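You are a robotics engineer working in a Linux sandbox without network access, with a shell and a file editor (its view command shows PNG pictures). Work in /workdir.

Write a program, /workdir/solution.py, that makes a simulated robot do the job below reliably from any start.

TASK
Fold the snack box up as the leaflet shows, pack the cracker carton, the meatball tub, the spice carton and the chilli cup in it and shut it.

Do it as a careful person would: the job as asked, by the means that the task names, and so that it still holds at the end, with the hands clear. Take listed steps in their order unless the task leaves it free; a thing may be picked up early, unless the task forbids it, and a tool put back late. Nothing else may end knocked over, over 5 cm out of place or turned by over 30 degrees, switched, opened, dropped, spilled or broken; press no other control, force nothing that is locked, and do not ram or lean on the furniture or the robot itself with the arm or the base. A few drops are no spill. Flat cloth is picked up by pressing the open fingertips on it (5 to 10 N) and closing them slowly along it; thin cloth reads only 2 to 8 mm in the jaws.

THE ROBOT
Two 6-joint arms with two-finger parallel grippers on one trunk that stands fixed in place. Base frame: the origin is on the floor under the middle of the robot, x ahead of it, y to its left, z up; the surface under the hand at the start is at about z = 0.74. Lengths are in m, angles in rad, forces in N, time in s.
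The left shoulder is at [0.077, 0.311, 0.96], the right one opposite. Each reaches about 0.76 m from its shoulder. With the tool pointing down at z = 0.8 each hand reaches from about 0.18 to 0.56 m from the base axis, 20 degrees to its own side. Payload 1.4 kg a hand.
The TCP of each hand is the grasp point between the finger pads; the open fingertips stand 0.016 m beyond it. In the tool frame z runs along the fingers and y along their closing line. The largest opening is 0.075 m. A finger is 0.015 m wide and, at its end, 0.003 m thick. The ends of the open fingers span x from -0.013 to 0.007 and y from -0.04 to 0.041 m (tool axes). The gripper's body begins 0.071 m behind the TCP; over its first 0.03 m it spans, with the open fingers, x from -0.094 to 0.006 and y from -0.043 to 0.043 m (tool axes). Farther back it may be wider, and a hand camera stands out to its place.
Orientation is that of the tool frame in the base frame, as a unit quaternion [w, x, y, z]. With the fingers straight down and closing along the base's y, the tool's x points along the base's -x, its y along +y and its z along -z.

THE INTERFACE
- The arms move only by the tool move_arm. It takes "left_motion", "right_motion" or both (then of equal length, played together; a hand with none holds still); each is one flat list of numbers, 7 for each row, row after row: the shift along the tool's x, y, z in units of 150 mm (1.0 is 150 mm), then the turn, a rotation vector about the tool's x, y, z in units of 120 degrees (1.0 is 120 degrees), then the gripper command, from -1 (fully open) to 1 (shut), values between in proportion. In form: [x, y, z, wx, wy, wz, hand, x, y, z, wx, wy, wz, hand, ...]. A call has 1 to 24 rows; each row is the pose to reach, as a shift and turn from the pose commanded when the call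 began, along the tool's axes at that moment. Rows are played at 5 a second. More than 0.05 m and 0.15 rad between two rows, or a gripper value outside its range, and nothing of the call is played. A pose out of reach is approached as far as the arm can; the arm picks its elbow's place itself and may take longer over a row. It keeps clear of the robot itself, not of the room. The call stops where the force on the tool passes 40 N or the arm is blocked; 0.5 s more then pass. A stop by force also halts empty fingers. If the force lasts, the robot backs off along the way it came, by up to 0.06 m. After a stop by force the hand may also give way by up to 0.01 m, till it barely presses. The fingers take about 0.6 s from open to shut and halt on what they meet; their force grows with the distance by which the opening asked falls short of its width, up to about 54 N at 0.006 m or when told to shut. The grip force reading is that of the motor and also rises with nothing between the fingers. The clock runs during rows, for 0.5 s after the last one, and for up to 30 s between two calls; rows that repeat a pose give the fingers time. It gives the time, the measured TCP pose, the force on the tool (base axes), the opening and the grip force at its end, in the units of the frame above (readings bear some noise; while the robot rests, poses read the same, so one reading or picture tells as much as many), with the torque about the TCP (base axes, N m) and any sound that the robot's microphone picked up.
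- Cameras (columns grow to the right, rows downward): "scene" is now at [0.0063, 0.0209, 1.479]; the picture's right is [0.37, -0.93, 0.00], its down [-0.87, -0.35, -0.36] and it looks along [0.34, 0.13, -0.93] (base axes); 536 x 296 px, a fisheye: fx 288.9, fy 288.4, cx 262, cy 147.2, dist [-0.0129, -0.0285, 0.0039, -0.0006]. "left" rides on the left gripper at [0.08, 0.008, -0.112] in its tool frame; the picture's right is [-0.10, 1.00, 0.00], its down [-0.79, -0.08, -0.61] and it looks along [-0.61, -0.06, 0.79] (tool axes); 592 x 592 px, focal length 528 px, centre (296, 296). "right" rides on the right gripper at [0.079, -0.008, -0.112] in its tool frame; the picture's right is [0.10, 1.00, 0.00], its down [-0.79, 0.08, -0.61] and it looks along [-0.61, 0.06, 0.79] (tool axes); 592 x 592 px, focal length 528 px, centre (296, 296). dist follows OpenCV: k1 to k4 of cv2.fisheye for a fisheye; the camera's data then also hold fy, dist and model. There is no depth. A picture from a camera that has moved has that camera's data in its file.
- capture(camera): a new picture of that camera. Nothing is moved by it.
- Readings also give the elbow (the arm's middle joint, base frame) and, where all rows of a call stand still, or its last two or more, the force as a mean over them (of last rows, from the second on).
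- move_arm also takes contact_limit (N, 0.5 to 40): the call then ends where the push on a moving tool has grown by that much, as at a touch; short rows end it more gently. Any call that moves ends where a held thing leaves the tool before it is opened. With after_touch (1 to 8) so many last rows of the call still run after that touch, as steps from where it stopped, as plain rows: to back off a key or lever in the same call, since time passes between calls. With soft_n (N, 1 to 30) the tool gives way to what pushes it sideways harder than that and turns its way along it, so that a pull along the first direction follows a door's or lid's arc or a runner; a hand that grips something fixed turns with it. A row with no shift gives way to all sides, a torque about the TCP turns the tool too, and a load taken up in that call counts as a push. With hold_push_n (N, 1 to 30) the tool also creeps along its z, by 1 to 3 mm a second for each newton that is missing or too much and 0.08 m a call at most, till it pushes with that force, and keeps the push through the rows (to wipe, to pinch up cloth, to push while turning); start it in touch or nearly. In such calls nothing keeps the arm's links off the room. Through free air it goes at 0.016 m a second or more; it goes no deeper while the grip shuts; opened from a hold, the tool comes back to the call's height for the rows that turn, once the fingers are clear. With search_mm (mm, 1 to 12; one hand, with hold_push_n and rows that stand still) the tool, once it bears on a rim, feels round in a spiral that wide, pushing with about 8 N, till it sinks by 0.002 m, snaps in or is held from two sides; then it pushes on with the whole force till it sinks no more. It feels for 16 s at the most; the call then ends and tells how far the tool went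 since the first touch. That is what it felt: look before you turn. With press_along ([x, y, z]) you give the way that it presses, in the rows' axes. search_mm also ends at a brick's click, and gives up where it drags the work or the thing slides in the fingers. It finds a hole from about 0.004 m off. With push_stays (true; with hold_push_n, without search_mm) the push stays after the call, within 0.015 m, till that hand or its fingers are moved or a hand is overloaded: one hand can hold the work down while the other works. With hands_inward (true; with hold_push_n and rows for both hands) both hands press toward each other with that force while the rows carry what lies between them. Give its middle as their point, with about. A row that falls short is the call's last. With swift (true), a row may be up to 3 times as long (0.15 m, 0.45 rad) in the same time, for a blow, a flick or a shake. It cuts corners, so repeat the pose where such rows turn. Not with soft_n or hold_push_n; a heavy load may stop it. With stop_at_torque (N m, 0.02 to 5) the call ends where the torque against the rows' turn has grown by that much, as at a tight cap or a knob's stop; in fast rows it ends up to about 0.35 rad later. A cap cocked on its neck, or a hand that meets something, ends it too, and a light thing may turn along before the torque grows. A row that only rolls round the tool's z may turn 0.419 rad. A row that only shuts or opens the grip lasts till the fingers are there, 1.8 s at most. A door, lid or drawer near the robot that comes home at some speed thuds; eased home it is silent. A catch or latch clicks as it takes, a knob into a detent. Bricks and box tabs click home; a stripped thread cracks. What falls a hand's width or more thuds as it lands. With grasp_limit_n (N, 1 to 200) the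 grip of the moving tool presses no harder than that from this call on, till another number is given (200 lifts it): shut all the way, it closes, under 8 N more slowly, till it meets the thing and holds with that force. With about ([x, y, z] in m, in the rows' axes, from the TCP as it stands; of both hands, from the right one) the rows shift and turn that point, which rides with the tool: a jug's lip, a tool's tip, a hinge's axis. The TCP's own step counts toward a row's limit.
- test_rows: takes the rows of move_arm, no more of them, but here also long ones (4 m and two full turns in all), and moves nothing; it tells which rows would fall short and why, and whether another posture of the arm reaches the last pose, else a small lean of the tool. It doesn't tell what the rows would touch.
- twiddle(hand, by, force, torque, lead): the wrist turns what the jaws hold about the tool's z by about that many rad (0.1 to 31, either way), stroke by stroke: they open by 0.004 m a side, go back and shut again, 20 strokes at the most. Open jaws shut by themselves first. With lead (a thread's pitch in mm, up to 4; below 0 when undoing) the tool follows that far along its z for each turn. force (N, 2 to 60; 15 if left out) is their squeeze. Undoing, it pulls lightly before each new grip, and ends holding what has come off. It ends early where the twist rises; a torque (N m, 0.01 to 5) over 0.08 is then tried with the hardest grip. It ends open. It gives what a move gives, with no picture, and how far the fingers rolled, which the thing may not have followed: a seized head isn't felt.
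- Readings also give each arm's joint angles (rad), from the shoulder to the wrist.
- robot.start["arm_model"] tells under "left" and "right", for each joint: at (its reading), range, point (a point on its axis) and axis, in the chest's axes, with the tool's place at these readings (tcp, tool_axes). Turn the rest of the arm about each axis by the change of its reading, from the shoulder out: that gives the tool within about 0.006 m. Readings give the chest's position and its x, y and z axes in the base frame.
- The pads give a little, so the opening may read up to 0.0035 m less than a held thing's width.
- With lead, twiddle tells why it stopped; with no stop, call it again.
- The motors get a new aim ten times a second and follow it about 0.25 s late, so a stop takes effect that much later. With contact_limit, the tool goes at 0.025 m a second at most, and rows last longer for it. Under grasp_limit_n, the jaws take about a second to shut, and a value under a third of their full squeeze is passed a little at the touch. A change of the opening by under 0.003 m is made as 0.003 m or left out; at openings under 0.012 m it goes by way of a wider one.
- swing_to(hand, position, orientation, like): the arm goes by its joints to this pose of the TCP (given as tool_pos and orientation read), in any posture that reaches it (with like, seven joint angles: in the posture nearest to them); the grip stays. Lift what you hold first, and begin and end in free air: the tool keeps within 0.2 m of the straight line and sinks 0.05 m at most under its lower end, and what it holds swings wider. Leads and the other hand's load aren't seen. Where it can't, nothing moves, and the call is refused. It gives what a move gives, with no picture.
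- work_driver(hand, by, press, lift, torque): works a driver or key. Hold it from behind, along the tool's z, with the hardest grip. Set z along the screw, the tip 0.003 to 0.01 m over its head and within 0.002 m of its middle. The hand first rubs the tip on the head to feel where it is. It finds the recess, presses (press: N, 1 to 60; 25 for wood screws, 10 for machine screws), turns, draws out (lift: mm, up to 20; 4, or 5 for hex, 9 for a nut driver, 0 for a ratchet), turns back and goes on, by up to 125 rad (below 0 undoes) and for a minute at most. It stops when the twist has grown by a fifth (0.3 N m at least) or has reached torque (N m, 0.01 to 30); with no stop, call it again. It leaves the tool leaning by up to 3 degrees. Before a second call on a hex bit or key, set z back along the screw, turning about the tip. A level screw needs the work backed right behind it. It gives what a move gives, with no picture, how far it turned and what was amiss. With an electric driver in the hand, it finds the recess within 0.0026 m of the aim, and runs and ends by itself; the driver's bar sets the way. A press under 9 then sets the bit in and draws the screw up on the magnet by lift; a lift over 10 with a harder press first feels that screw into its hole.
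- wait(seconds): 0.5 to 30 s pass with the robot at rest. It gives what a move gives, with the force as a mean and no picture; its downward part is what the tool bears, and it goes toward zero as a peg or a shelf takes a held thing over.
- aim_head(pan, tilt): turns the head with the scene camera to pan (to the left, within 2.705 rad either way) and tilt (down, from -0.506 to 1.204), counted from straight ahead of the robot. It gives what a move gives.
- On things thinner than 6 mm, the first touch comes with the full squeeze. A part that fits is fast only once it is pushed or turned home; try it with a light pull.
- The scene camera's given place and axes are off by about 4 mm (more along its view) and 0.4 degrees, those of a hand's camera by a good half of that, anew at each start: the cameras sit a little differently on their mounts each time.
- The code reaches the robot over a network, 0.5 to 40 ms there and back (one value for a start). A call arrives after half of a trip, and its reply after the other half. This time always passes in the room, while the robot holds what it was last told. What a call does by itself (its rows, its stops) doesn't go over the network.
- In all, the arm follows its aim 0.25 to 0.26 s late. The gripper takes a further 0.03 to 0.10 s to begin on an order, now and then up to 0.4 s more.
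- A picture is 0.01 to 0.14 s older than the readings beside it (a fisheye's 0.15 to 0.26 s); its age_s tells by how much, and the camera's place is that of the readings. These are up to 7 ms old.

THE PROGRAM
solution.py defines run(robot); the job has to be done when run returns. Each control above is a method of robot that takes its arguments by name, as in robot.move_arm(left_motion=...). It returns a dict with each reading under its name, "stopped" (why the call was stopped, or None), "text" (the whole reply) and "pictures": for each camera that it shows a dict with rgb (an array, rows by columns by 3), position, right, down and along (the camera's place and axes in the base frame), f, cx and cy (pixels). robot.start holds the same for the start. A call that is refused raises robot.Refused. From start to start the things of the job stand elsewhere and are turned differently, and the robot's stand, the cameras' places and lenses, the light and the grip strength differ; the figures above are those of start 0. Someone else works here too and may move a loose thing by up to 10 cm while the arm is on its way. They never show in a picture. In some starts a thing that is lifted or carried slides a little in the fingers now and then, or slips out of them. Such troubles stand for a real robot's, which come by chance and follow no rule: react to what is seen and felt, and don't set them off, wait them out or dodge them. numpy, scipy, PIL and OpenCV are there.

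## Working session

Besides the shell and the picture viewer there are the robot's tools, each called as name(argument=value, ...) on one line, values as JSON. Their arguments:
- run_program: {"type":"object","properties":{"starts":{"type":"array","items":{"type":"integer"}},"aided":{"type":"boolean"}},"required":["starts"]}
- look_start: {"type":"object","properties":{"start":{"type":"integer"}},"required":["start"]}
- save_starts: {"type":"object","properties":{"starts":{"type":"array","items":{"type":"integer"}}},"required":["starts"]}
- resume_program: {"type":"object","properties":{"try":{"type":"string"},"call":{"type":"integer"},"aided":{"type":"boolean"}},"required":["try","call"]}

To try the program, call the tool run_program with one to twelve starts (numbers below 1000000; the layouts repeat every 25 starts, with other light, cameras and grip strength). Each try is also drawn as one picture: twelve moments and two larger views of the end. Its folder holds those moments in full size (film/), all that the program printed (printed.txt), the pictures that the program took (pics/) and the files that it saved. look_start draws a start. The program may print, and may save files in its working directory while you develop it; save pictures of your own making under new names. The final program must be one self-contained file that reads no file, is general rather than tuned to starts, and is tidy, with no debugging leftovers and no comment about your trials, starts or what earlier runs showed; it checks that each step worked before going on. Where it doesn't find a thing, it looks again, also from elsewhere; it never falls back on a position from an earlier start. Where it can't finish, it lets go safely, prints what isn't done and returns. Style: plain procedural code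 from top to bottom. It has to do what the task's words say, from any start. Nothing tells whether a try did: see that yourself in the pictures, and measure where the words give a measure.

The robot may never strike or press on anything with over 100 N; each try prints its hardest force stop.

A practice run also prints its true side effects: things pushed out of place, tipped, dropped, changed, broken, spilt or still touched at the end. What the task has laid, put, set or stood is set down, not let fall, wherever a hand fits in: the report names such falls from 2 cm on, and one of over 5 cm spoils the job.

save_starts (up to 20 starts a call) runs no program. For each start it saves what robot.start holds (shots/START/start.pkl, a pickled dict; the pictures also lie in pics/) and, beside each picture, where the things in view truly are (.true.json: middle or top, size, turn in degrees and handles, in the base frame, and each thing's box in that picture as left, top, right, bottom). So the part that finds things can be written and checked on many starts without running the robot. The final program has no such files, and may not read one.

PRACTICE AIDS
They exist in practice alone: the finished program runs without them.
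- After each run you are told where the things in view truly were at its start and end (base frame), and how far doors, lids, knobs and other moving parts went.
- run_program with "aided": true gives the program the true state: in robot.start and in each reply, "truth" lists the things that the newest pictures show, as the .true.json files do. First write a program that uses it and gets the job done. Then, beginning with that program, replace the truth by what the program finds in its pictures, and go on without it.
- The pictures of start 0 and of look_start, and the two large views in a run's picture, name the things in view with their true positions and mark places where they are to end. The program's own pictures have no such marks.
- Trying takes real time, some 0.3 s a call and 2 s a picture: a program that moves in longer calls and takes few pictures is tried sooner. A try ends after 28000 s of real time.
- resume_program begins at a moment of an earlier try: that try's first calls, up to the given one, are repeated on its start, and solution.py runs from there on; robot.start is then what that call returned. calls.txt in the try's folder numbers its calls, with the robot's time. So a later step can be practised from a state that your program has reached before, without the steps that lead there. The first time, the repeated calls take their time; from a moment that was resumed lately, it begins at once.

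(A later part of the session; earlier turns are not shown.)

```bash
cd /workdir && wc -l src/*.py && cat src/a_arm.py
```

```text
  375 src/a_arm.py
  130 src/b_box.py
  109 src/c_route.py
  268 src/d_see.py
  222 src/e_look.py
   71 src/f_survey.py
  118 src/g_hold.py
  266 src/h_fold.py
  196 src/i_pack.py
   65 src/j_shut.py
  168 src/k_job.py
 1988 total
"""Fold the snack box as its leaflet shows, pack the four goods in it and shut it.

Lengths are in mm, angles in degrees (joint angles in rad), forces in N.
The box frame has its origin under the middle of the box's base, y toward the front wall and z up.
"""
import re

import cv2
import numpy as np
from scipy.ndimage import binary_fill_holes
from scipy.spatial import KDTree
from scipy.spatial.transform import Rotation

HANDS = ("left", "right")
OTHER = {"left": "right", "right": "left"}
S = {}  # the robot, its last readings and all that has been measured so far


class Trouble(Exception):
    """A step that could not be done."""


# ------------------------------------------------------------------ frames

X, Y, Z = np.eye(3)


def vec(*values):
    return np.array(values, float)


def unit(v):
    return v / np.maximum(np.linalg.norm(v, axis=-1, keepdims=True), 1e-9)


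def spin(rotvec):
    return cv2.Rodrigues(np.array(rotvec, float))[0]


def unspin(matrix):
    return Rotation.from_matrix(matrix).as_rotvec()


def rot(axis, degrees):
    return spin(np.radians(degrees) * np.asarray(axis, float))


def heading(degrees):
    return vec(np.cos(np.radians(degrees)), np.sin(np.radians(degrees)), 0)


def bearing(v):
    return np.degrees(np.arctan2(v[1], v[0]))


def wrap(degrees, period=360):
    return (degrees + period / 2) % period - period / 2


# ------------------------------------------------------------------ arm model

SIDE = {"left": 1, "right": -1}
JOINT_LOW = vec(-2.57, -1.52, 0.35, -1.52, 0.05, -2.04)
JOINT_HIGH = vec(3.0, 2.04, 3.04, 1.52, 3.09, 2.04)
JOINT_POINTS = vec([60, 0, -40.9], [80, 0, 0], [80, 0, 264], [325, 0, 324], [399, 0, 324], [434.4, 0, 324])
LINK_MASS = vec(0, 1.47, 0.98, 0.47, 0.40, 0.6)
LINK_MIDDLE = vec([60, 0, 0], [80, 0, 130], [200, 0, 320], [380, 0, 375], [400, 0, 324], [480, 0, 315])
STIFFNESS = vec(80, 80, 80, 10, 10, 10)  # N m per rad
USUAL_LAG = np.radians([0.2, 0.65, 0.45, 0.45, 0.45, 0.4])  # by which friction holds a joint back
MOST_SHIFT = 84  # with its command much farther off than this, the arm counts as blocked
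DOWN = np.diag([-1.0, 1, -1])
FINGER_END = 16  # beyond the TCP
OPEN = 75


def shoulder(hand):
    return vec(60, 300 * SIDE[hand], 960)


def links(hand, q):
    """Joint points, joint axes, link frames, TCP and tool axes at these joint angles."""
    s = SIDE[hand]
    turn, shift = np.eye(3), vec(0, 300 * s, 960)
    points, axes, frames = [], [], []
    for point, axis, angle in zip(JOINT_POINTS, (-s * Z, Y, Y, Y, s * Z, -s * X), q - vec(0, 0, 1, 0, 1, 0) * np.pi / 2):
        points.append(turn @ point + shift)
        axes.append(turn @ axis)
        turn = turn @ spin(axis * angle)
        shift = points[-1] - turn @ point
        frames.append((turn, shift))
    return np.array(points), np.array(axes), frames, turn @ vec(565.4, 0, 280) + shift, turn @ rot(Y, 90)


def joints_at(hand, tcp, axes):
    """Joint angles for a tool pose; the elbow comes out straight where the pose is too far away."""
    s = SIDE[hand]
    wrist = tcp - axes @ vec(44, 0, 166.4) - shoulder(hand)
    yaw = np.arctan2(wrist[1], wrist[0])
    local = spin(-yaw * Z) @ axes
    sway = np.arcsin(np.clip(local[1, 2], -1, 1))
    pitch = (np.arctan2(-local[2, 2], local[0, 2]) + np.pi / 2) % (2 * np.pi) - np.pi / 2
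    out, up = np.hypot(*wrist[:2]) - 20 - 74 * np.cos(pitch), wrist[2] + 74 * np.sin(pitch)
    far, upper, fore = np.hypot(out, up), 264, np.hypot(245, 60)
    elbow = np.pi - np.arccos(np.clip((upper**2 + fore**2 - far**2) / (2 * upper * fore), -1, 1)) + np.arctan2(60, 245)
    lift = np.arctan2(out, up) - np.arccos(np.clip((upper**2 + far**2 - fore**2) / (2 * upper * far), -1, 1))
    rest = (spin(pitch * Y) @ spin(sway * Z)).T @ local
    roll = np.arctan2(rest[2, 1], rest[1, 1])
    return vec(-s * yaw, lift, elbow, pitch - lift - elbow + np.pi / 2, np.pi / 2 + s * sway, -s * roll)


def weight_torques(hand, q):
    points, axes, frames, _, _ = links(hand, q)
    middles = np.array([turn @ middle + shift for (turn, shift), middle in zip(frames, LINK_MIDDLE)])
    return vec(*[axes[j] @ np.cross(LINK_MASS[j:] @ (middles[j:] - points[j]), -0.00981 * Z) for j in range(6)])


def true_pose(hand, q, errors=None):
    """Where the tool truly is. errors: joint offsets, joint flex, the base's shift and turn."""
    e = S["errors"][hand] if errors is None else errors
    tcp, axes = links(hand, q + e[0:6] + e[6:12] * weight_torques(hand, q))[3:]
    tilt = spin(e[15:18])
    return shoulder(hand) + tilt @ (tcp - shoulder(hand)) + e[12:15], tilt @ axes


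def true_joints(hand, tcp, axes):
    """The joint readings at which the tool truly has this pose."""
    e = S["errors"][hand]
    back = spin(-e[15:18])
    q = joints_at(hand, shoulder(hand) + back @ (tcp - e[12:15] - shoulder(hand)), back @ axes) - e[0:6]
    return q - e[6:12] * weight_torques(hand, q)


# ------------------------------------------------------------------ moving
#
# An aim tells where a fingertip is to be: the middle between the fingertips (finger 0), or the
# inner edge of the one on the tool's +y or -y side (finger 1 or -1), and with what force it pushes.
# The jaws are told to shut by squeeze beyond the width that they are expected to have.


def aim(tip, axes, width=0, finger=0, force=(0, 0, 0), squeeze=0):
    return {"tip": vec(*tip), "axes": axes, "width": width, "finger": finger, "force": vec(*force), "squeeze": squeeze}


def tip_offset(width, finger):
    return vec(0, finger * width / 2, FINGER_END)


def tcp_of(goal):
    return goal["tip"] - goal["axes"] @ tip_offset(goal["width"], goal["finger"])


def joints_for(hand, goal):
    return true_joints(hand, tcp_of(goal), goal["axes"])


def spare(hand, goal):
    """How far (rad) the arm stays from its limits at this aim."""
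    q = joints_for(hand, goal)
    return min((q - JOINT_LOW).min(), (JOINT_HIGH - q).min(), (q[2] - JOINT_LOW[2]) / 2)


def read_pose(hand):
    w, *xyz = S["reply"][hand + "_orientation"]
    return 1000 * vec(*S["reply"][hand + "_tool_pos"]), Rotation.from_quat([*xyz, w]).as_matrix()


def read_joints(hand):
    return joints_at(hand, *read_pose(hand))


def read_width(hand):
    return 1000 * S["reply"][hand + "_gripper_width"]


def read_tip(hand, finger=0):
    tcp, axes = true_pose(hand, read_joints(hand))
    return tcp + axes @ tip_offset(read_width(hand), finger)


def leverage(hand, q, width, finger):
    """Joint torques per newton at the fingertip."""
    points, axes, _, tcp, tool = links(hand, q)
    return np.cross(axes, tcp + tool @ tip_offset(width, finger) - points) / 1000


def read_push(hand, finger=0):
    """The force that the fingertip exerts, from how far the soft joints trail their command."""
    q, trust = read_joints(hand), vec(1, 0.7, 1, 8, 8, 8)
    torques = STIFFNESS * (joints_at(hand, *S["sent"][hand]) - S["sense"][hand] * S["lag"][hand] - q)
    return np.linalg.lstsq(leverage(hand, q, read_width(hand), finger) * trust[:, None], torques * trust, rcond=None)[0]


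def call(name, **arguments):
    try:
        reply = getattr(S["robot"], name)(**arguments)
    except S["robot"].Refused as refusal:
        raise Trouble(name + " was refused: " + str(refusal)) from refusal
    if "left_tool_pos" in reply:
        S["reply"] = reply
        S["clicks"] += "".join(re.findall(r"heard:.*", reply["text"])).count("click")
    return reply


def adopt(hand, width):
    """Make the pose at which the arm stands its command."""
    S["sent"][hand], S["sense"][hand] = read_pose(hand), np.zeros(6)
    tcp, axes = true_pose(hand, read_joints(hand))
    S["aim"][hand] = aim(tcp + FINGER_END * axes[:, 2], axes, width)
    try:
        call("swing_to", hand=hand, position=S["reply"][hand + "_tool_pos"], orientation=S["reply"][hand + "_orientation"])
    except Trouble:
        pass


def steps(start, goals, step, turn):
    """The aims from start through the goals, at most step and turn apart."""
    way = []
    for goal in goals:
        first = tcp_of(start) + start["axes"] @ tip_offset(start["width"], goal["finger"])
        about = unspin(start["axes"].T @ goal["axes"])
        far = max(np.linalg.norm(goal["tip"] - first), np.linalg.norm(tcp_of(goal) - tcp_of(start)))
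        pushed = np.linalg.norm(goal["force"] - start["force"])
        count = int(np.ceil(max(far / step, np.degrees(np.linalg.norm(about)) / turn, pushed / 5, 0.01) - 1e-3))
        for t in np.arange(1, count + 1) / count:
            way.append(aim(first + t * (goal["tip"] - first), start["axes"] @ spin(t * about),
                           start["width"] + t * (goal["width"] - start["width"]), goal["finger"],
                           start["force"] + t * (goal["force"] - start["force"]), goal["squeeze"]))
        start = goal
    return way


def nearest_joints(hand, goal):
    """Joint angles for an aim; where the wrist is at its end, the fingertip keeps its place and the tool its lean less."""
    q = joints_for(hand, goal)
    while ((q < JOINT_LOW) | (q > JOINT_HIGH))[3:].any():
        q[3:] += np.clip(np.clip(q, JOINT_LOW + 1e-3, JOINT_HIGH - 1e-3) - q, -0.03, 0.03)[3:]
        tcp, axes = true_pose(hand, q)
        miss = goal["tip"] - tcp - axes @ tip_offset(goal["width"], goal["finger"])
        q[:3] += np.linalg.lstsq(1000 * leverage(hand, q, goal["width"], goal["finger"])[:3].T, miss, rcond=0.1)[0]
    return q


def commands(hand, way):
    """Tool poses to command along the way, led on by what friction and the wanted force take from the joints."""
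    poses, before = [], read_joints(hand)
    most = MOST_SHIFT - np.clip(np.linalg.norm(true_pose(hand, before)[0] - tcp_of(S["aim"][hand])) - 5, 0, 30)
    for goal in way:
        q = nearest_joints(hand, goal)
        S["sense"][hand] = np.clip(S["sense"][hand] + (q - before) / vec(1, 1, 1, 2, 2, 2) / 0.0006, -1, 1)
        load = leverage(hand, q, goal["width"], goal["finger"]) @ goal["force"] / STIFFNESS
        load /= max(1, np.linalg.norm(links(hand, q + load)[3] - links(hand, q)[3]) / most)
        while abs(load).max() > 0.005 and trunk_room(hand, q + load, goal["width"]) < 12:
            load *= 0.9
        poses.append(links(hand, np.clip(q + S["sense"][hand] * S["lag"][hand] + load, JOINT_LOW, JOINT_HIGH))[3:])
        before = q
    return poses


def play(ways, persist=3, **options):
    """Take one or both hands along ways of equal length; up to persist times they go on after a slip in the jaws."""
    poses = {hand: [S["sent"][hand]] + commands(hand, way) for hand, way in ways.items()}
    rows, places = [], []
    for i in range(len(next(iter(ways.values())))):
        legs = {hand: (p[i + 1][0] - p[i][0], unspin(p[i][1].T @ p[i + 1][1])) for hand, p in poses.items()}
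        count = 1 + int(max(max(np.linalg.norm(shift) / 48, np.linalg.norm(about) / 0.145) for shift, about in legs.values()))
        for t in np.arange(1, count + 1) / count:
            places.append(i)
            rows.append({hand: (poses[hand][i][0] + t * shift, poses[hand][i][1] @ spin(t * about), ways[hand][i])
                         for hand, (shift, about) in legs.items()})
    for first in range(0, len(rows), 24):
        motions = {hand + "_motion": [] for hand in ways}
        for row in rows[first:first + 24]:
            for hand, (tcp, axes, goal) in row.items():
                origin, frame = S["sent"][hand]
                grip = np.clip(1 - 2 * (goal["width"] - goal["squeeze"]) / OPEN, -1, 1)
                motions[hand + "_motion"] += vec(*((tcp - origin) @ frame / 150), *np.degrees(unspin(frame.T @ axes)) / 120, grip).tolist()
        reply = call("move_arm", **motions, **options)
        stopped = reply["stopped"] or ("out of reach" if "out of reach" in reply["text"] else None)
        if stopped:
            where = re.search(r"stopped in row (\d+)", reply["text"])
            last = first + (int(where[1]) if where else len(rows[first:first + 24])) - 1
            recover({hand: goal for hand, (_, _, goal) in rows[min(last, len(rows) - 1)].items()})
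            if persist and "left the tool" in reply["text"]:
                return play({hand: way[places[min(last, len(rows) - 1)]:] for hand, way in ways.items()}, persist - 1, **options)
            raise Trouble("the " + " or ".join(ways) + " arm stopped: " + stopped)
        for hand, (tcp, axes, goal) in row.items():
            S["sent"][hand], S["aim"][hand] = (tcp, axes), goal


def recover(reached):
    """A stop takes the load off both hands; the one that had no part in it bears on again."""
    bearing_on = {hand: [goal] for hand, goal in S["aim"].items() if hand not in reached and goal["force"].any()}
    for hand in HANDS:
        goal = reached.get(hand, S["aim"][hand])
        adopt(hand, goal["width"] - goal["squeeze"])
    if bearing_on:
        play(bearing_on)


def move(hand, goals, step=25, turn=5.5, rest=0, **options):
    way = steps(S["aim"][hand], goals, step, turn)
    play({hand: way + way[-1:] * rest}, **options)


def set_jaws(hand, width):
    move(hand, [dict(S["aim"][hand], width=width, squeeze=0)], rest=2)


def backed(goal, by, **changes):
    """The aim drawn back along the fingers."""
    return dict(goal, tip=goal["tip"] - by * goal["axes"][:, 2], **changes)


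def across(v, goal):
    """What is left of v beside the direction in which the aim pushes."""
    return v - unit(goal["force"]) * (v @ unit(goal["force"]))


def work(ways, firm=6, close=2):
    """Take the soft arms along their ways against what they meet, step by step.

    Each hand pushes as its aim says and, across that, with up to firm more to keep to its way.
    """
    for left in range(len(next(iter(ways.values()))), 0, -1):
        goals = {hand: way[-left] for hand, way in ways.items()}
        for _ in range(4):
            extra = {hand: across(read_push(hand, goal["finger"]), goal) for hand, goal in goals.items()}
            play({hand: [dict(goal, force=goal["force"] + unit(extra[hand]) * min(firm, np.linalg.norm(extra[hand])))]
                  for hand, goal in goals.items()})
            miss = max(np.linalg.norm(across(read_tip(hand, goal["finger"]) - goal["tip"], goal)) for hand, goal in goals.items())
            if miss < (close if left == 1 else 6):
                break
        S["aim"].update(goals)
        if miss > 14:
            raise Trouble("something is in the " + " or ".join(ways) + " hand's way")


def braced(hand, way):
    """Ways for both hands; the other one stays where it holds the box and takes up half of this one's level push."""
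    holding = S["aim"][OTHER[hand]]
    own = holding.get("own force", holding["force"])
    return {hand: way, OTHER[hand]: [{**holding, "own force": own, "force": own - goal["force"] * [0.5, 0.5, 0]} for goal in way]}


def shove(hand, goals, most, close=4):
    """Push along each aim's force, harder and harder till the fingertip gets there."""
    need = np.linalg.norm(goals[0]["force"])
    for goal in goals:
        along = unit(goal["force"])
        for _ in range(4):
            play(braced(hand, [dict(goal, force=need * along)]))
            miss = (goal["tip"] - read_tip(hand, goal["finger"])) @ along
            need = np.clip(need + 0.2 * miss, 0.01, most)
            if miss < close:
                break
        if miss > 14:
            raise Trouble("what the " + hand + " hand pushes does not give way")


def lean(toward, by, roll=0):
    """Tool axes with the gripper's body leant toward a bearing; at roll 0 the +y finger is on that side."""
    return rot(Z, toward) @ rot(Y, by) @ rot(Z, roll - 90) @ DOWN


def begin(robot):
    S.update(robot=robot, reply=robot.start, sent={}, aim={}, mount={}, lens={}, things={}, goods={}, calibrated=False, clicks=0, seated=False)
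    S["errors"] = {"left": USUAL_ERRORS.copy(), "right": USUAL_ERRORS.copy(), "scene": np.zeros(24)}
    for hand in HANDS:
        (place, axes), (tcp, tool) = picture_pose(robot.start["pictures"][hand]), read_pose(hand)
        S["mount"][hand] = (place - tcp) @ tool, tool.T @ axes
        S["lens"][hand] = {key: robot.start["pictures"][hand][key] for key in ("f", "cx", "cy")}
    S["lag"] = {hand: USUAL_LAG.copy() for hand in HANDS}
    S["sense"] = {hand: np.zeros(6) for hand in HANDS}
    for hand in HANDS:
        adopt(hand, OPEN)
```

```bash
cd /workdir && cat src/b_box.py src/h_fold.py
```

```text
# ------------------------------------------------------------------ the box

BASE_X, BASE_Y = 91.5, 81.5
EAR_Y, WALL_Y, TOP_Y = 78.2, 130.6, 137.5
WING_X, FLAP_Y = 87.0, 284.0
TABLE, CARD = 740, 3


def mirrored(half):
    return half + [(-x, y) for x, y in half[::-1]]


def panel_table():
    """name: parent, a point of its crease, the way it extends when flat, its outline in the flat blank."""
    table = {
        "base": (None, (0, 0), (0, 1), mirrored([(BASE_X, BASE_Y), (BASE_X, -BASE_Y)])),
        "front wall": ("base", (0, BASE_Y), (0, 1), mirrored([(92.9, WALL_Y), (92.9, BASE_Y)])),
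        "wall top": ("front wall", (0, WALL_Y), (0, 1), mirrored([(88.5, TOP_Y), (88.9, WALL_Y)])),
        "inner wall": ("wall top", (0, TOP_Y), (0, 1), mirrored(
            [(34, 183.5), (35, 186.5), (67.5, 186.5), (68.5, 183.5), (85.7, 183.5), (88.5, TOP_Y)])),
        "back wall": ("base", (0, -BASE_Y), (0, -1), mirrored([(BASE_X, -BASE_Y), (BASE_X, -WALL_Y)])),
        "lid": ("back wall", (0, -WALL_Y), (0, -1), mirrored([(WING_X, -WALL_Y), (WING_X, -FLAP_Y)])),
        "flap": ("lid", (0, -FLAP_Y), (0, -1), mirrored([(82.1, -FLAP_Y), (70.4, -324.7)])),
    }
    for end, s in ENDS.items():
        for name, parent, crease, out, outline in (
                (" side", "base", (BASE_X, 0), (1, 0),
                 [(BASE_X, EAR_Y), (140.4, EAR_Y), (140.4, -EAR_Y), (BASE_X, -EAR_Y)]),
                (" front ear", end + " side", (0, EAR_Y), (0, 1),
                 [(94.7, EAR_Y), (94.7, 137.3), (128.4, 137.3), (138.5, 117.1), (138.4, EAR_Y)]),
                (" back ear", end + " side", (0, -EAR_Y), (0, -1),
                 [(138.4, -EAR_Y), (138.5, -115), (128.4, -135.1), (94.6, -135.1), (94.6, -EAR_Y)]),
                (" wing", "lid", (WING_X, 0), (1, 0),
                 [(WING_X, -137.1), (99.3, -141), (110.3, -152), (119.3, -165.6), (127.8, -182.5), (127.8, -261.5),
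                  (WING_X, -277.5)])):
            table[end + name] = (parent, (s * crease[0], crease[1]), (s * out[0], out[1]),
                                 [(s * x, y) for x, y in outline[::s]])
    return table


ENDS = {"far": 1, "near": -1}
PANELS = panel_table()
CREASES = list(PANELS)[1:]
ROLLED = {"front wall": 90, "wall top": 81, "inner wall": 98}
GAPING = {"back wall": 25, "lid": 40, "flap": 55}
SHUT = {"back wall": 88, "lid": 94, "flap": 85}


def family(name):
    """The panel and all that hang on it."""
    return [name] + [member for child in CREASES if PANELS[child][0] == name for member in family(child)]


def curled(curl):
    """How the two creases of the front wall's roll share this angle when nothing presses on them."""
    top = np.interp(curl, (0, 80), (0, 54))
    return {"wall top": top, "inner wall": curl - top}


def is_rolled():
    return bool(S["angles"]["inner wall"] > 90)


def is_shut():
    return S["angles"]["back wall"] > 80 and S["angles"]["back wall"] + S["angles"]["lid"] > 174


def is_locked(name):
    return is_rolled() and (name in ROLLED or "front ear" in name)


def panel_frames(angles):
    """For each panel, the turn and shift that take the flat blank's points to their place in the box frame."""
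    frames = {"base": (np.eye(3), np.zeros(3))}
    for name in CREASES:
        parent, crease, out, _ = PANELS[name]
        turn, shift = frames[parent]
        fold, pivot = rot(np.cross([*out, 0], Z), angles[name]), vec(*crease, CARD / 2)
        frames[name] = turn @ fold, shift + turn @ (pivot - fold @ pivot)
    return frames


def on_panel(name, point, changes=None):
    """Box-frame place of a point of the flat blank, as the box stands or with some angles changed."""
    turn, shift = panel_frames({**S["angles"], **(changes or {})})[name]
    return turn @ np.array(point, float) + shift


def from_box(points):
    x, y, yaw = S["box"]
    return vec(x, y, TABLE) + np.array(points, float) @ rot(Z, yaw).T


def to_box(points):
    x, y, yaw = S["box"]
    return (points - vec(x, y, TABLE)) @ rot(Z, yaw)


def at(tip, axes, width=0, finger=0, force=(0, 0, 0), squeeze=0):
    """An aim given in the box frame."""
    turn = rot(Z, S["box"][2])
    return aim(from_box(tip), turn @ axes, width, finger, turn @ vec(*force), squeeze)


def moved(goal, by, **changes):
    """The aim shifted in the box frame."""
    return dict(goal, tip=goal["tip"] + rot(Z, S["box"][2]) @ vec(*by), **changes)


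def tilted(x, y):
    """Tool axes leant toward +x and +y by these angles, the jaws closing along y."""
    along = -unit(vec(np.tan(np.radians(x)), np.tan(np.radians(y)), 1))
    return facing(along, np.cross(along, unit(np.cross(Y, along))))


def facing(along, closing):
    """Tool axes from the direction of the fingers and that of the +y finger."""
    return np.c_[np.cross(closing, along), closing, along]


def pinching(grip, changes=None, width=2, force=(0, 0, 0)):
    """The aim that has the jaws round a panel; at the card's own width they pinch it.

    grip: the panel and, on the flat blank, the fingertips' place, their bearing and whether the +y finger is on top.
    """
    name, point, pointing, upper = grip
    turn, shift = panel_frames({**S["angles"], **(changes or {})})[name]
    return at(turn @ vec(*point, CARD / 2) + shift, turn @ facing(heading(pointing), upper * Z), width, 0, force, 4 * (width == 2))


# ------------------------------------------------------------------ folding


def lift_side(end):
    """Hook the back ear between the fingertips, edge to edge, and tip it up; its side comes along."""
    s, y = ENDS[end], -104

    def hooked(tip, tilt, width, finger, down=0.0, squeeze=0):
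        return at(tip, lean(0, -s * tilt), width, finger, (0, 0, -down), squeeze)

    arrive("right", hooked((s * 145, y, 60), -4, 66, s))
    hold_front()
    move("right", [hooked((s * 145, y, 22), -4, 66, s)], rest=2, grasp_limit_n=7.5)
    move("right", [hooked((s * 145, y, 1), -4, 66, s), hooked((s * 145, y, 0), -4, 66, s, 3)], step=4)
    floor = to_box(read_tip("right", s))[2]
    work({"right": [at((s * 138, y, floor), lean(0, 4 * s), 66, s, (-2 * s, 0, -2))]}, firm=3, close=3)
    outer = vec(*to_box(read_tip("right", s))[:2], floor)
    closing = zip(np.r_[np.arange(66, 42, -2.5), 43.5, 43.5, 43.5], [-3.5, -2.7, -1.9, -1, 0] + [1] * 8, [2, 5, 9] + [12] * 10)
    play({"right": [hooked(outer, -4, 66, s, 3, 66)] + [hooked(outer + [-s * width, 0, 2], tilt, width, -s, down, width)
                                                       for width, tilt, down in closing]})
    inner = vec(*to_box(read_tip("right", s))[:2], floor) - 43 * s * X
    for _ in range(4):
        if read_width("right") > 41:
            move("right", [hooked(inner, 1, 43, -s, 9, 43)], step=4, rest=2, grasp_limit_n=22)
        if read_width("right") < 43.5:
            break
    if not 41 < read_width("right") < 44:
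        raise Trouble("the fingertips did not catch the " + end + " side")
    inner = vec(*to_box(read_tip("right", -s))[:2], floor + 1)
    move("right", [hooked(inner, 6, 43, -s, 12, 43)], turn=3)
    for tilt, down in ((12, 8), (25, 2), (40, 2), (48, 2)):
        move("right", [hooked(inner + tilt / 12 * Z, tilt, 43, -s, down, 43)], turn=4)
    inner, up = to_box(read_tip("right", -s)), -lean(0, -s * 48)[:, 2]
    move("right", [hooked(inner + Z, 48, 43, -s, 0, 43)], rest=1)
    move("right", [hooked(inner + out * up + rise * Z, tilt, width, -s)
                   for out, rise, tilt, width in ((2, 0, 48, 48), (10, 0, 45, 50), (20, 8, 36, 50), (20, 45, 10, 50))], step=10)
    S["angles"][end + " side"] = 20
    let_go("left")


def raise_side(end):
    """Sweep the lifted side up by its edge, turn it far inward in the jaws and press its crease."""
    s, name, y = ENDS[end], end + " side", -40
    now, aslant = S["angles"][name], 82
    deep = min(19, 49 * np.sin(np.radians(now)) - 2)

    def behind_edge(angle, width, push=0.0):
        axes = lean(0, s * (90 - aslant))
        tip = on_panel(name, (s * 140.4, y, 0), {name: angle}) + deep * axes[:, 2]
        return at(tip, axes, width, s, push * vec(-s, 0, 0.15), 5 * (width == 2))

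    def on_face(angle, tool, width=2, push=(0, 0)):
        tip = on_panel(name, (s * (140.4 - deep), y, 0), {name: angle})
        return at(tip, lean(0, s * (90 - tool)), width, s, push[0] * rot(Y, s * push[1]) @ -Z, 5 * (width == 2))

    arrive("right", moved(behind_edge(now, 45), (9 * s, 0, 55)))
    hold_front()
    move("right", [moved(behind_edge(now, 45), (9 * s, 0, 12))], grasp_limit_n=50)
    move("right", [moved(behind_edge(now, 45), 8 * s * X), behind_edge(now, 45, 1.5)], step=4)
    sweep = [behind_edge(*values) for values in np.linspace((now, 45, 2.2), (max(now, 66), 22, 3), 12)]
    closing = [behind_edge(aslant, width, 2.5) for width in (15, 8, 2, 2, 2, 2, 2)]
    play(braced("right", sweep + closing))
    if not 0.8 < read_width("right") < 4:
        raise Trouble("the jaws did not catch the " + name)
    move("right", [on_face(angle, angle, push=(2, 0)) for angle in np.linspace(aslant, 130, 7)])
    pressing = steps(S["aim"]["right"], [on_face(130, 130, 2, (7, 30)), on_face(132, 132, 27, (10, 30)), on_face(135, 105, 30, (11, 27)),
                                         on_face(140, 80, 30, (14, 20)), on_face(152, 76, 30, (22, 15))], 10, 5.5)
    play(braced("right", pressing + pressing[-1:] * 3))
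    play(braced("right", steps(pressing[-1], [on_face(135, 80, 30, (5, 25)), on_face(115, 85, 30), on_face(85, 90, 35)], 8, 5.5)))
    S["angles"][name] = 85
    move("right", [moved(S["aim"]["right"], 40 * Z)])
    let_go("left")


def crease(grip, peak, hold, giving=None):
    """Pinch a panel, turn it about its crease up to the peak and ease it back; other panels give by so many degrees."""
    name, now, rest = grip[0], dict(S["angles"]), 0.55 * peak - 3

    def turned(angle, width=2):
        share = np.clip((angle - 60) / (peak - 60), 0, 1)
        return pinching(grip, {name: angle, **{other: now[other] + share * by for other, by in (giving or {}).items()}}, width)

    take(grip, 40, opening=35, hold=hold)
    move("right", [turned(angle) for angle in np.r_[np.linspace(now[name], peak, 16), np.linspace(peak, rest, 8)]], turn=8)
    S["angles"][name] = rest
    move("right", [turned(rest, 25)], rest=1)
    move("right", [backed(turned(rest, 25), 40)], step=20)
    let_go("left")


def flatten(name, spot, along, slant, flip, away, hold):
    """Set the jaws across the V of a panel and its parent and shut them, so that the crease keeps a right angle.

    spot lies on the crease; the fingers point along it, slanted toward the V's opening, and come from the direction away.
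    """
    parent, hinge, out, outline = PANELS[name]
    out, length, now = vec(*out, 0), max((vec(*outline) - hinge) @ out), S["angles"][name]
    turn, shift = panel_frames(S["angles"])[parent]

    def astride(angle, extra=0, force=0, back=0):
        gape = np.radians(180 - angle)
        low, high = -31 * out, (length if length < 45 else 31) * (Z * np.sin(gape) - out * np.cos(gape))
        split = max(np.arctan2((high - low) @ out, (high - low) @ Z), gape / 4)
        closing, opening = out * np.sin(split) + Z * np.cos(split), Z * np.sin(split) - out * np.cos(split)
        deep = max(low @ opening, high @ opening) + 5
        first, last = -deep * np.tan(split) - 1.2, min(length, deep / np.cos(gape - split)) * np.sin(gape - split) + 1.2
        tip = vec(*spot, CARD / 2) + (deep - 6) * opening + (first + last) / 2 * closing + back * away
        axes = facing(along * np.cos(np.radians(slant)) + opening * np.sin(np.radians(slant)), flip * np.cross(along, opening))
        return at(turn @ tip + shift, turn @ axes, min(OPEN, last - first + extra), 0, -force * turn @ out)

    arrive("right", astride(now, 20, back=55))
    hold()
    move("right", [astride(now, 12)], grasp_limit_n=45)
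    play({"right": [astride(angle, force=1.8) for angle in np.arange(now, 174, 6)] + [dict(astride(174, force=1), squeeze=8)] * 3})
    play({"right": [astride(angle) for angle in (160, 145, 130, 115, 100)] + [astride(88, 15)] * 2})
    S["angles"][name] = 92
    move("right", [astride(88, 15, back=55)])
    let_go("left")


def turn_front_ear(end):
    s, side = ENDS[end], end + " side"
    spot = (-70 * s, 170, 2)
    axes = reaching(spot, 112, 34, -90) if s > 0 else reaching(spot, 90, 34)
    crease((end + " front ear", (s * 122, 123), 90 + 90 * s, -1), 152, lambda: press("left", spot, axes, 12),
           {side: max(0, 88 - S["angles"][side])})


def raise_front_wall():
    """The right hand tips the box, the left fingers slip under the inner wall's edge and push the front wall up."""
    grip = side_grip("far", -50, -22)
    take(grip, 40)
    held, pivot, tipping = S["aim"]["right"], from_box([0, -324, 0]), rot(rot(Z, S["box"][2]) @ X, 5)
    move("right", [dict(held, tip=pivot + tipping @ (held["tip"] - pivot) + 6 * Z, axes=tipping @ held["axes"])], step=10)
    set_jaws("left", 0)
    swing("left", at((0, 212, 60), tilted(-30, 42)))
    move("left", [at((0, 205, 20), tilted(-30, 42))], step=10)
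    move("left", [at((0, 166, 12), tilted(-30, 42))], step=5)
    move("right", [held, pinching(grip, {"far side": 84}, force=-14 * Z)], step=10)

    def on_arc(angle, radius, by, inward):
        out, up = rot(X, angle) @ Y, rot(X, angle) @ Z
        return at(BASE_Y * Y + radius * out, tilted(-30, by), force=2 * up - inward * out)

    arc = ((8, 88, 42, 0.8), (26, 84, 42, 0.8), (47, 78, 40, 0.6), (65, 75, 36, 0.3), (80, 74, 33, 0), (98, 75, 30, 0))
    play(braced("left", steps(S["aim"]["left"], [on_arc(*values) for values in arc], 7, 5.5)))
    shove("left", [on_arc(*arc[-1])], 4)
    move("left", [dict(on_arc(angle, 75, by, 0), force=0 * Z) for angle, by in ((80, 33), (60, 42), (45, 42))], step=10)
    move("left", [at((0, 175, 65), tilted(-30, 42))])
    S["angles"].update({"front wall": 48, **curled(15)})
    let_go("right")


def roll_front_wall():
    """Stand the front wall up and roll the inner wall over the ears, down into the box."""
    grip, now = side_grip("far", -50, -22), S["angles"]

    def rolling(wall, curl, off=0):
        slope = wall + curl
        folds = {"front wall": wall, "wall top": min(90, 0.85 * curl), "inner wall": curl - min(90, 0.85 * curl)}
        tip, inside = (on_panel("inner wall", (0, 174, z - off), folds) for z in (-1, 0))
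        by, width, force = (np.interp(slope, (60, 105, 118, 135, 150, 165, 180, 195), values) for values in (
            (42, 28, 28, 22, 16, 10, 5, 0), (0, 0, 5, 25, 45, 55, 55, 50), (1, 2, 3, 3, 5, 5, 6, 4)))
        return at(tip, tilted(-30, by), width, -1, (off == 0) * force * (inside - tip))

    wall, curl = now["front wall"], min(105, now["wall top"] + now["inner wall"])
    take(grip, 40)
    move("right", [pinching(grip, {"far side": 84}, force=-14 * Z)], step=10)
    arrive("left", rolling(wall, curl, 40))
    move("left", [rolling(wall, curl, 5)], step=10)
    shove("left", [rolling(angle, curl) for angle in np.linspace(wall, 90, 6)], 5)
    move("right", [pinching(grip, {"far side": 89}, force=-16 * Z)], step=10)
    for angle in np.linspace(curl, 105, 7)[1:]:
        shove("left", [rolling(90, angle)], 9)
    S["angles"].update(ROLLED)
    for z, width, force in ((36, 44, 5), (28, 39, 4), (18, 35, 4), (7, 31, 1)):
        shove("left", [at((0, 83 - width, z), tilted(-30, 0), width, -1, -force * Z)], 12, close=3)
    seat_tabs()


def reseat_tabs():
    take(side_grip("far", -50, -22), 40)
    move("right", [dict(S["aim"]["right"], force=-16 * Z)])
    arrive("left", at((0, 78, 80), tilted(-30, 0), 30))
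    move("left", [at((0, 78, 8), tilted(-30, 0), 30)], step=15)
    seat_tabs()


def seat_tabs():
    """Shut the jaws on the rolled wall, draw its inner half down and press on its top till both tabs click into their slots."""
    axes, heard = tilted(-30, 0), S["clicks"]
    for _ in range(4):
        if read_width("left") > 11:
            move("left", [at((0, 82, 7), axes, 9, 1, -Z, 9)], rest=5, grasp_limit_n=50)
    if read_width("left") > 11:
        raise Trouble("the inner wall does not lie against the front wall")
    for width, squeeze in ((9, 9), (13, 0), (17, 0)):
        play(braced("left", [at((0, 73, 10), axes, width, -1, (0, 5, -5), squeeze)] * 2))
    play(braced("left", steps(S["aim"]["left"], [at((0, 66, 10), axes, 24, -1)], 3, 5)))
    move("left", [at((0, 78, 75), axes, 24)])
    set_jaws("left", 0)
    goal = at((0, 75, 53), tilted(-20, 10))
    move("left", [moved(goal, 15 * Z)])
    for force in (8, 14, 22):
        if force == 8 or S["clicks"] < heard + 2:
            move("left", [goal, dict(goal, force=-force * Z)][force > 8:], step=5, rest=2)
    S["seated"] = S["clicks"] >= heard + 2
    let_go("left")
    let_go("right")


def turn_back_ear(end):
    s = ENDS[end]
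    crease((end + " back ear", (s * 122, -121), 90 + 90 * s, 1), 150, hold_wall_top)


def flatten_back_ear(end):
    s = ENDS[end]
    flatten(end + " back ear", (s * 120.5, -EAR_Y), -s * X, 0, s, s * X, hold_wall_top)


def raise_back_wall():
    """Pitch the box up about its back crease; the table holds the back wall down."""
    take(side_grip("far", -45, 37, 27), 55, room=60, opening=25)
    held, pivot, axis = S["aim"]["right"], from_box([0, -BASE_Y, 1]), rot(Z, S["box"][2]) @ X

    def pitched(angle, down):
        return dict(held, tip=pivot + rot(axis, angle) @ (held["tip"] - pivot), axes=rot(axis, angle) @ held["axes"], force=-down * Z)

    move("right", [pitched(angle, min(5, angle / 12)) for angle in np.r_[6:91:6, 83:54:-7]])
    move("right", [pitched(angle, 0) for angle in np.linspace(50, 0, 8)])
    S["angles"].update({"back wall": 27, "lid": 4})
    let_go("right")


def raise_lid():
    """Pinch the flap, stand the lid upright and push down along it, which creases it at the back wall."""
    grip, wall, lid = ("flap", (0, -308), 34, 1), S["angles"]["back wall"], S["angles"]["lid"]

    def standing(wall_angle, slope, force=(0, 0, 0), width=2):
        return pinching(grip, {"back wall": wall_angle, "lid": slope - wall_angle}, width, force)

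    take(grip, 40, room=55, opening=50, hold=hold_wall_top)
    move("right", [standing(*angles) for angles in np.linspace((wall, wall + lid), (50, 90), 9)[1:]])
    move("right", [standing(angle, slope, -down * Z) for angle, slope, down in (
        (30, 90, 1), (15, 90, 3), (5, 90, 4), (5, 102, 4), (5, 90, 3), (15, 90, 1), (40, 90, 0), (27, 80, 0))])
    S["angles"].update({"back wall": 23, "lid": 43})
    move("right", [standing(27, 80, width=30)], rest=1)
    move("right", [backed(standing(27, 80, width=30), 45)], step=20)
    let_go("left")


def turn_wing(end):
    s = ENDS[end]
    crease((end + " wing", (s * 116, -248), 90 if s > 0 else 62, 1), 112, hold_wall)


def flatten_wing(end):
    s = ENDS[end]
    flatten(end + " wing", (s * WING_X, -240), Y, 25 * (s < 0), s, unit(s * X - Z), hold_wall)


def turn_flap():
    crease(("flap", (0, -308), 54, 1), 118, lambda: hold_wall_top(10, 50, 16), {"lid": -10, "back wall": -13})
```

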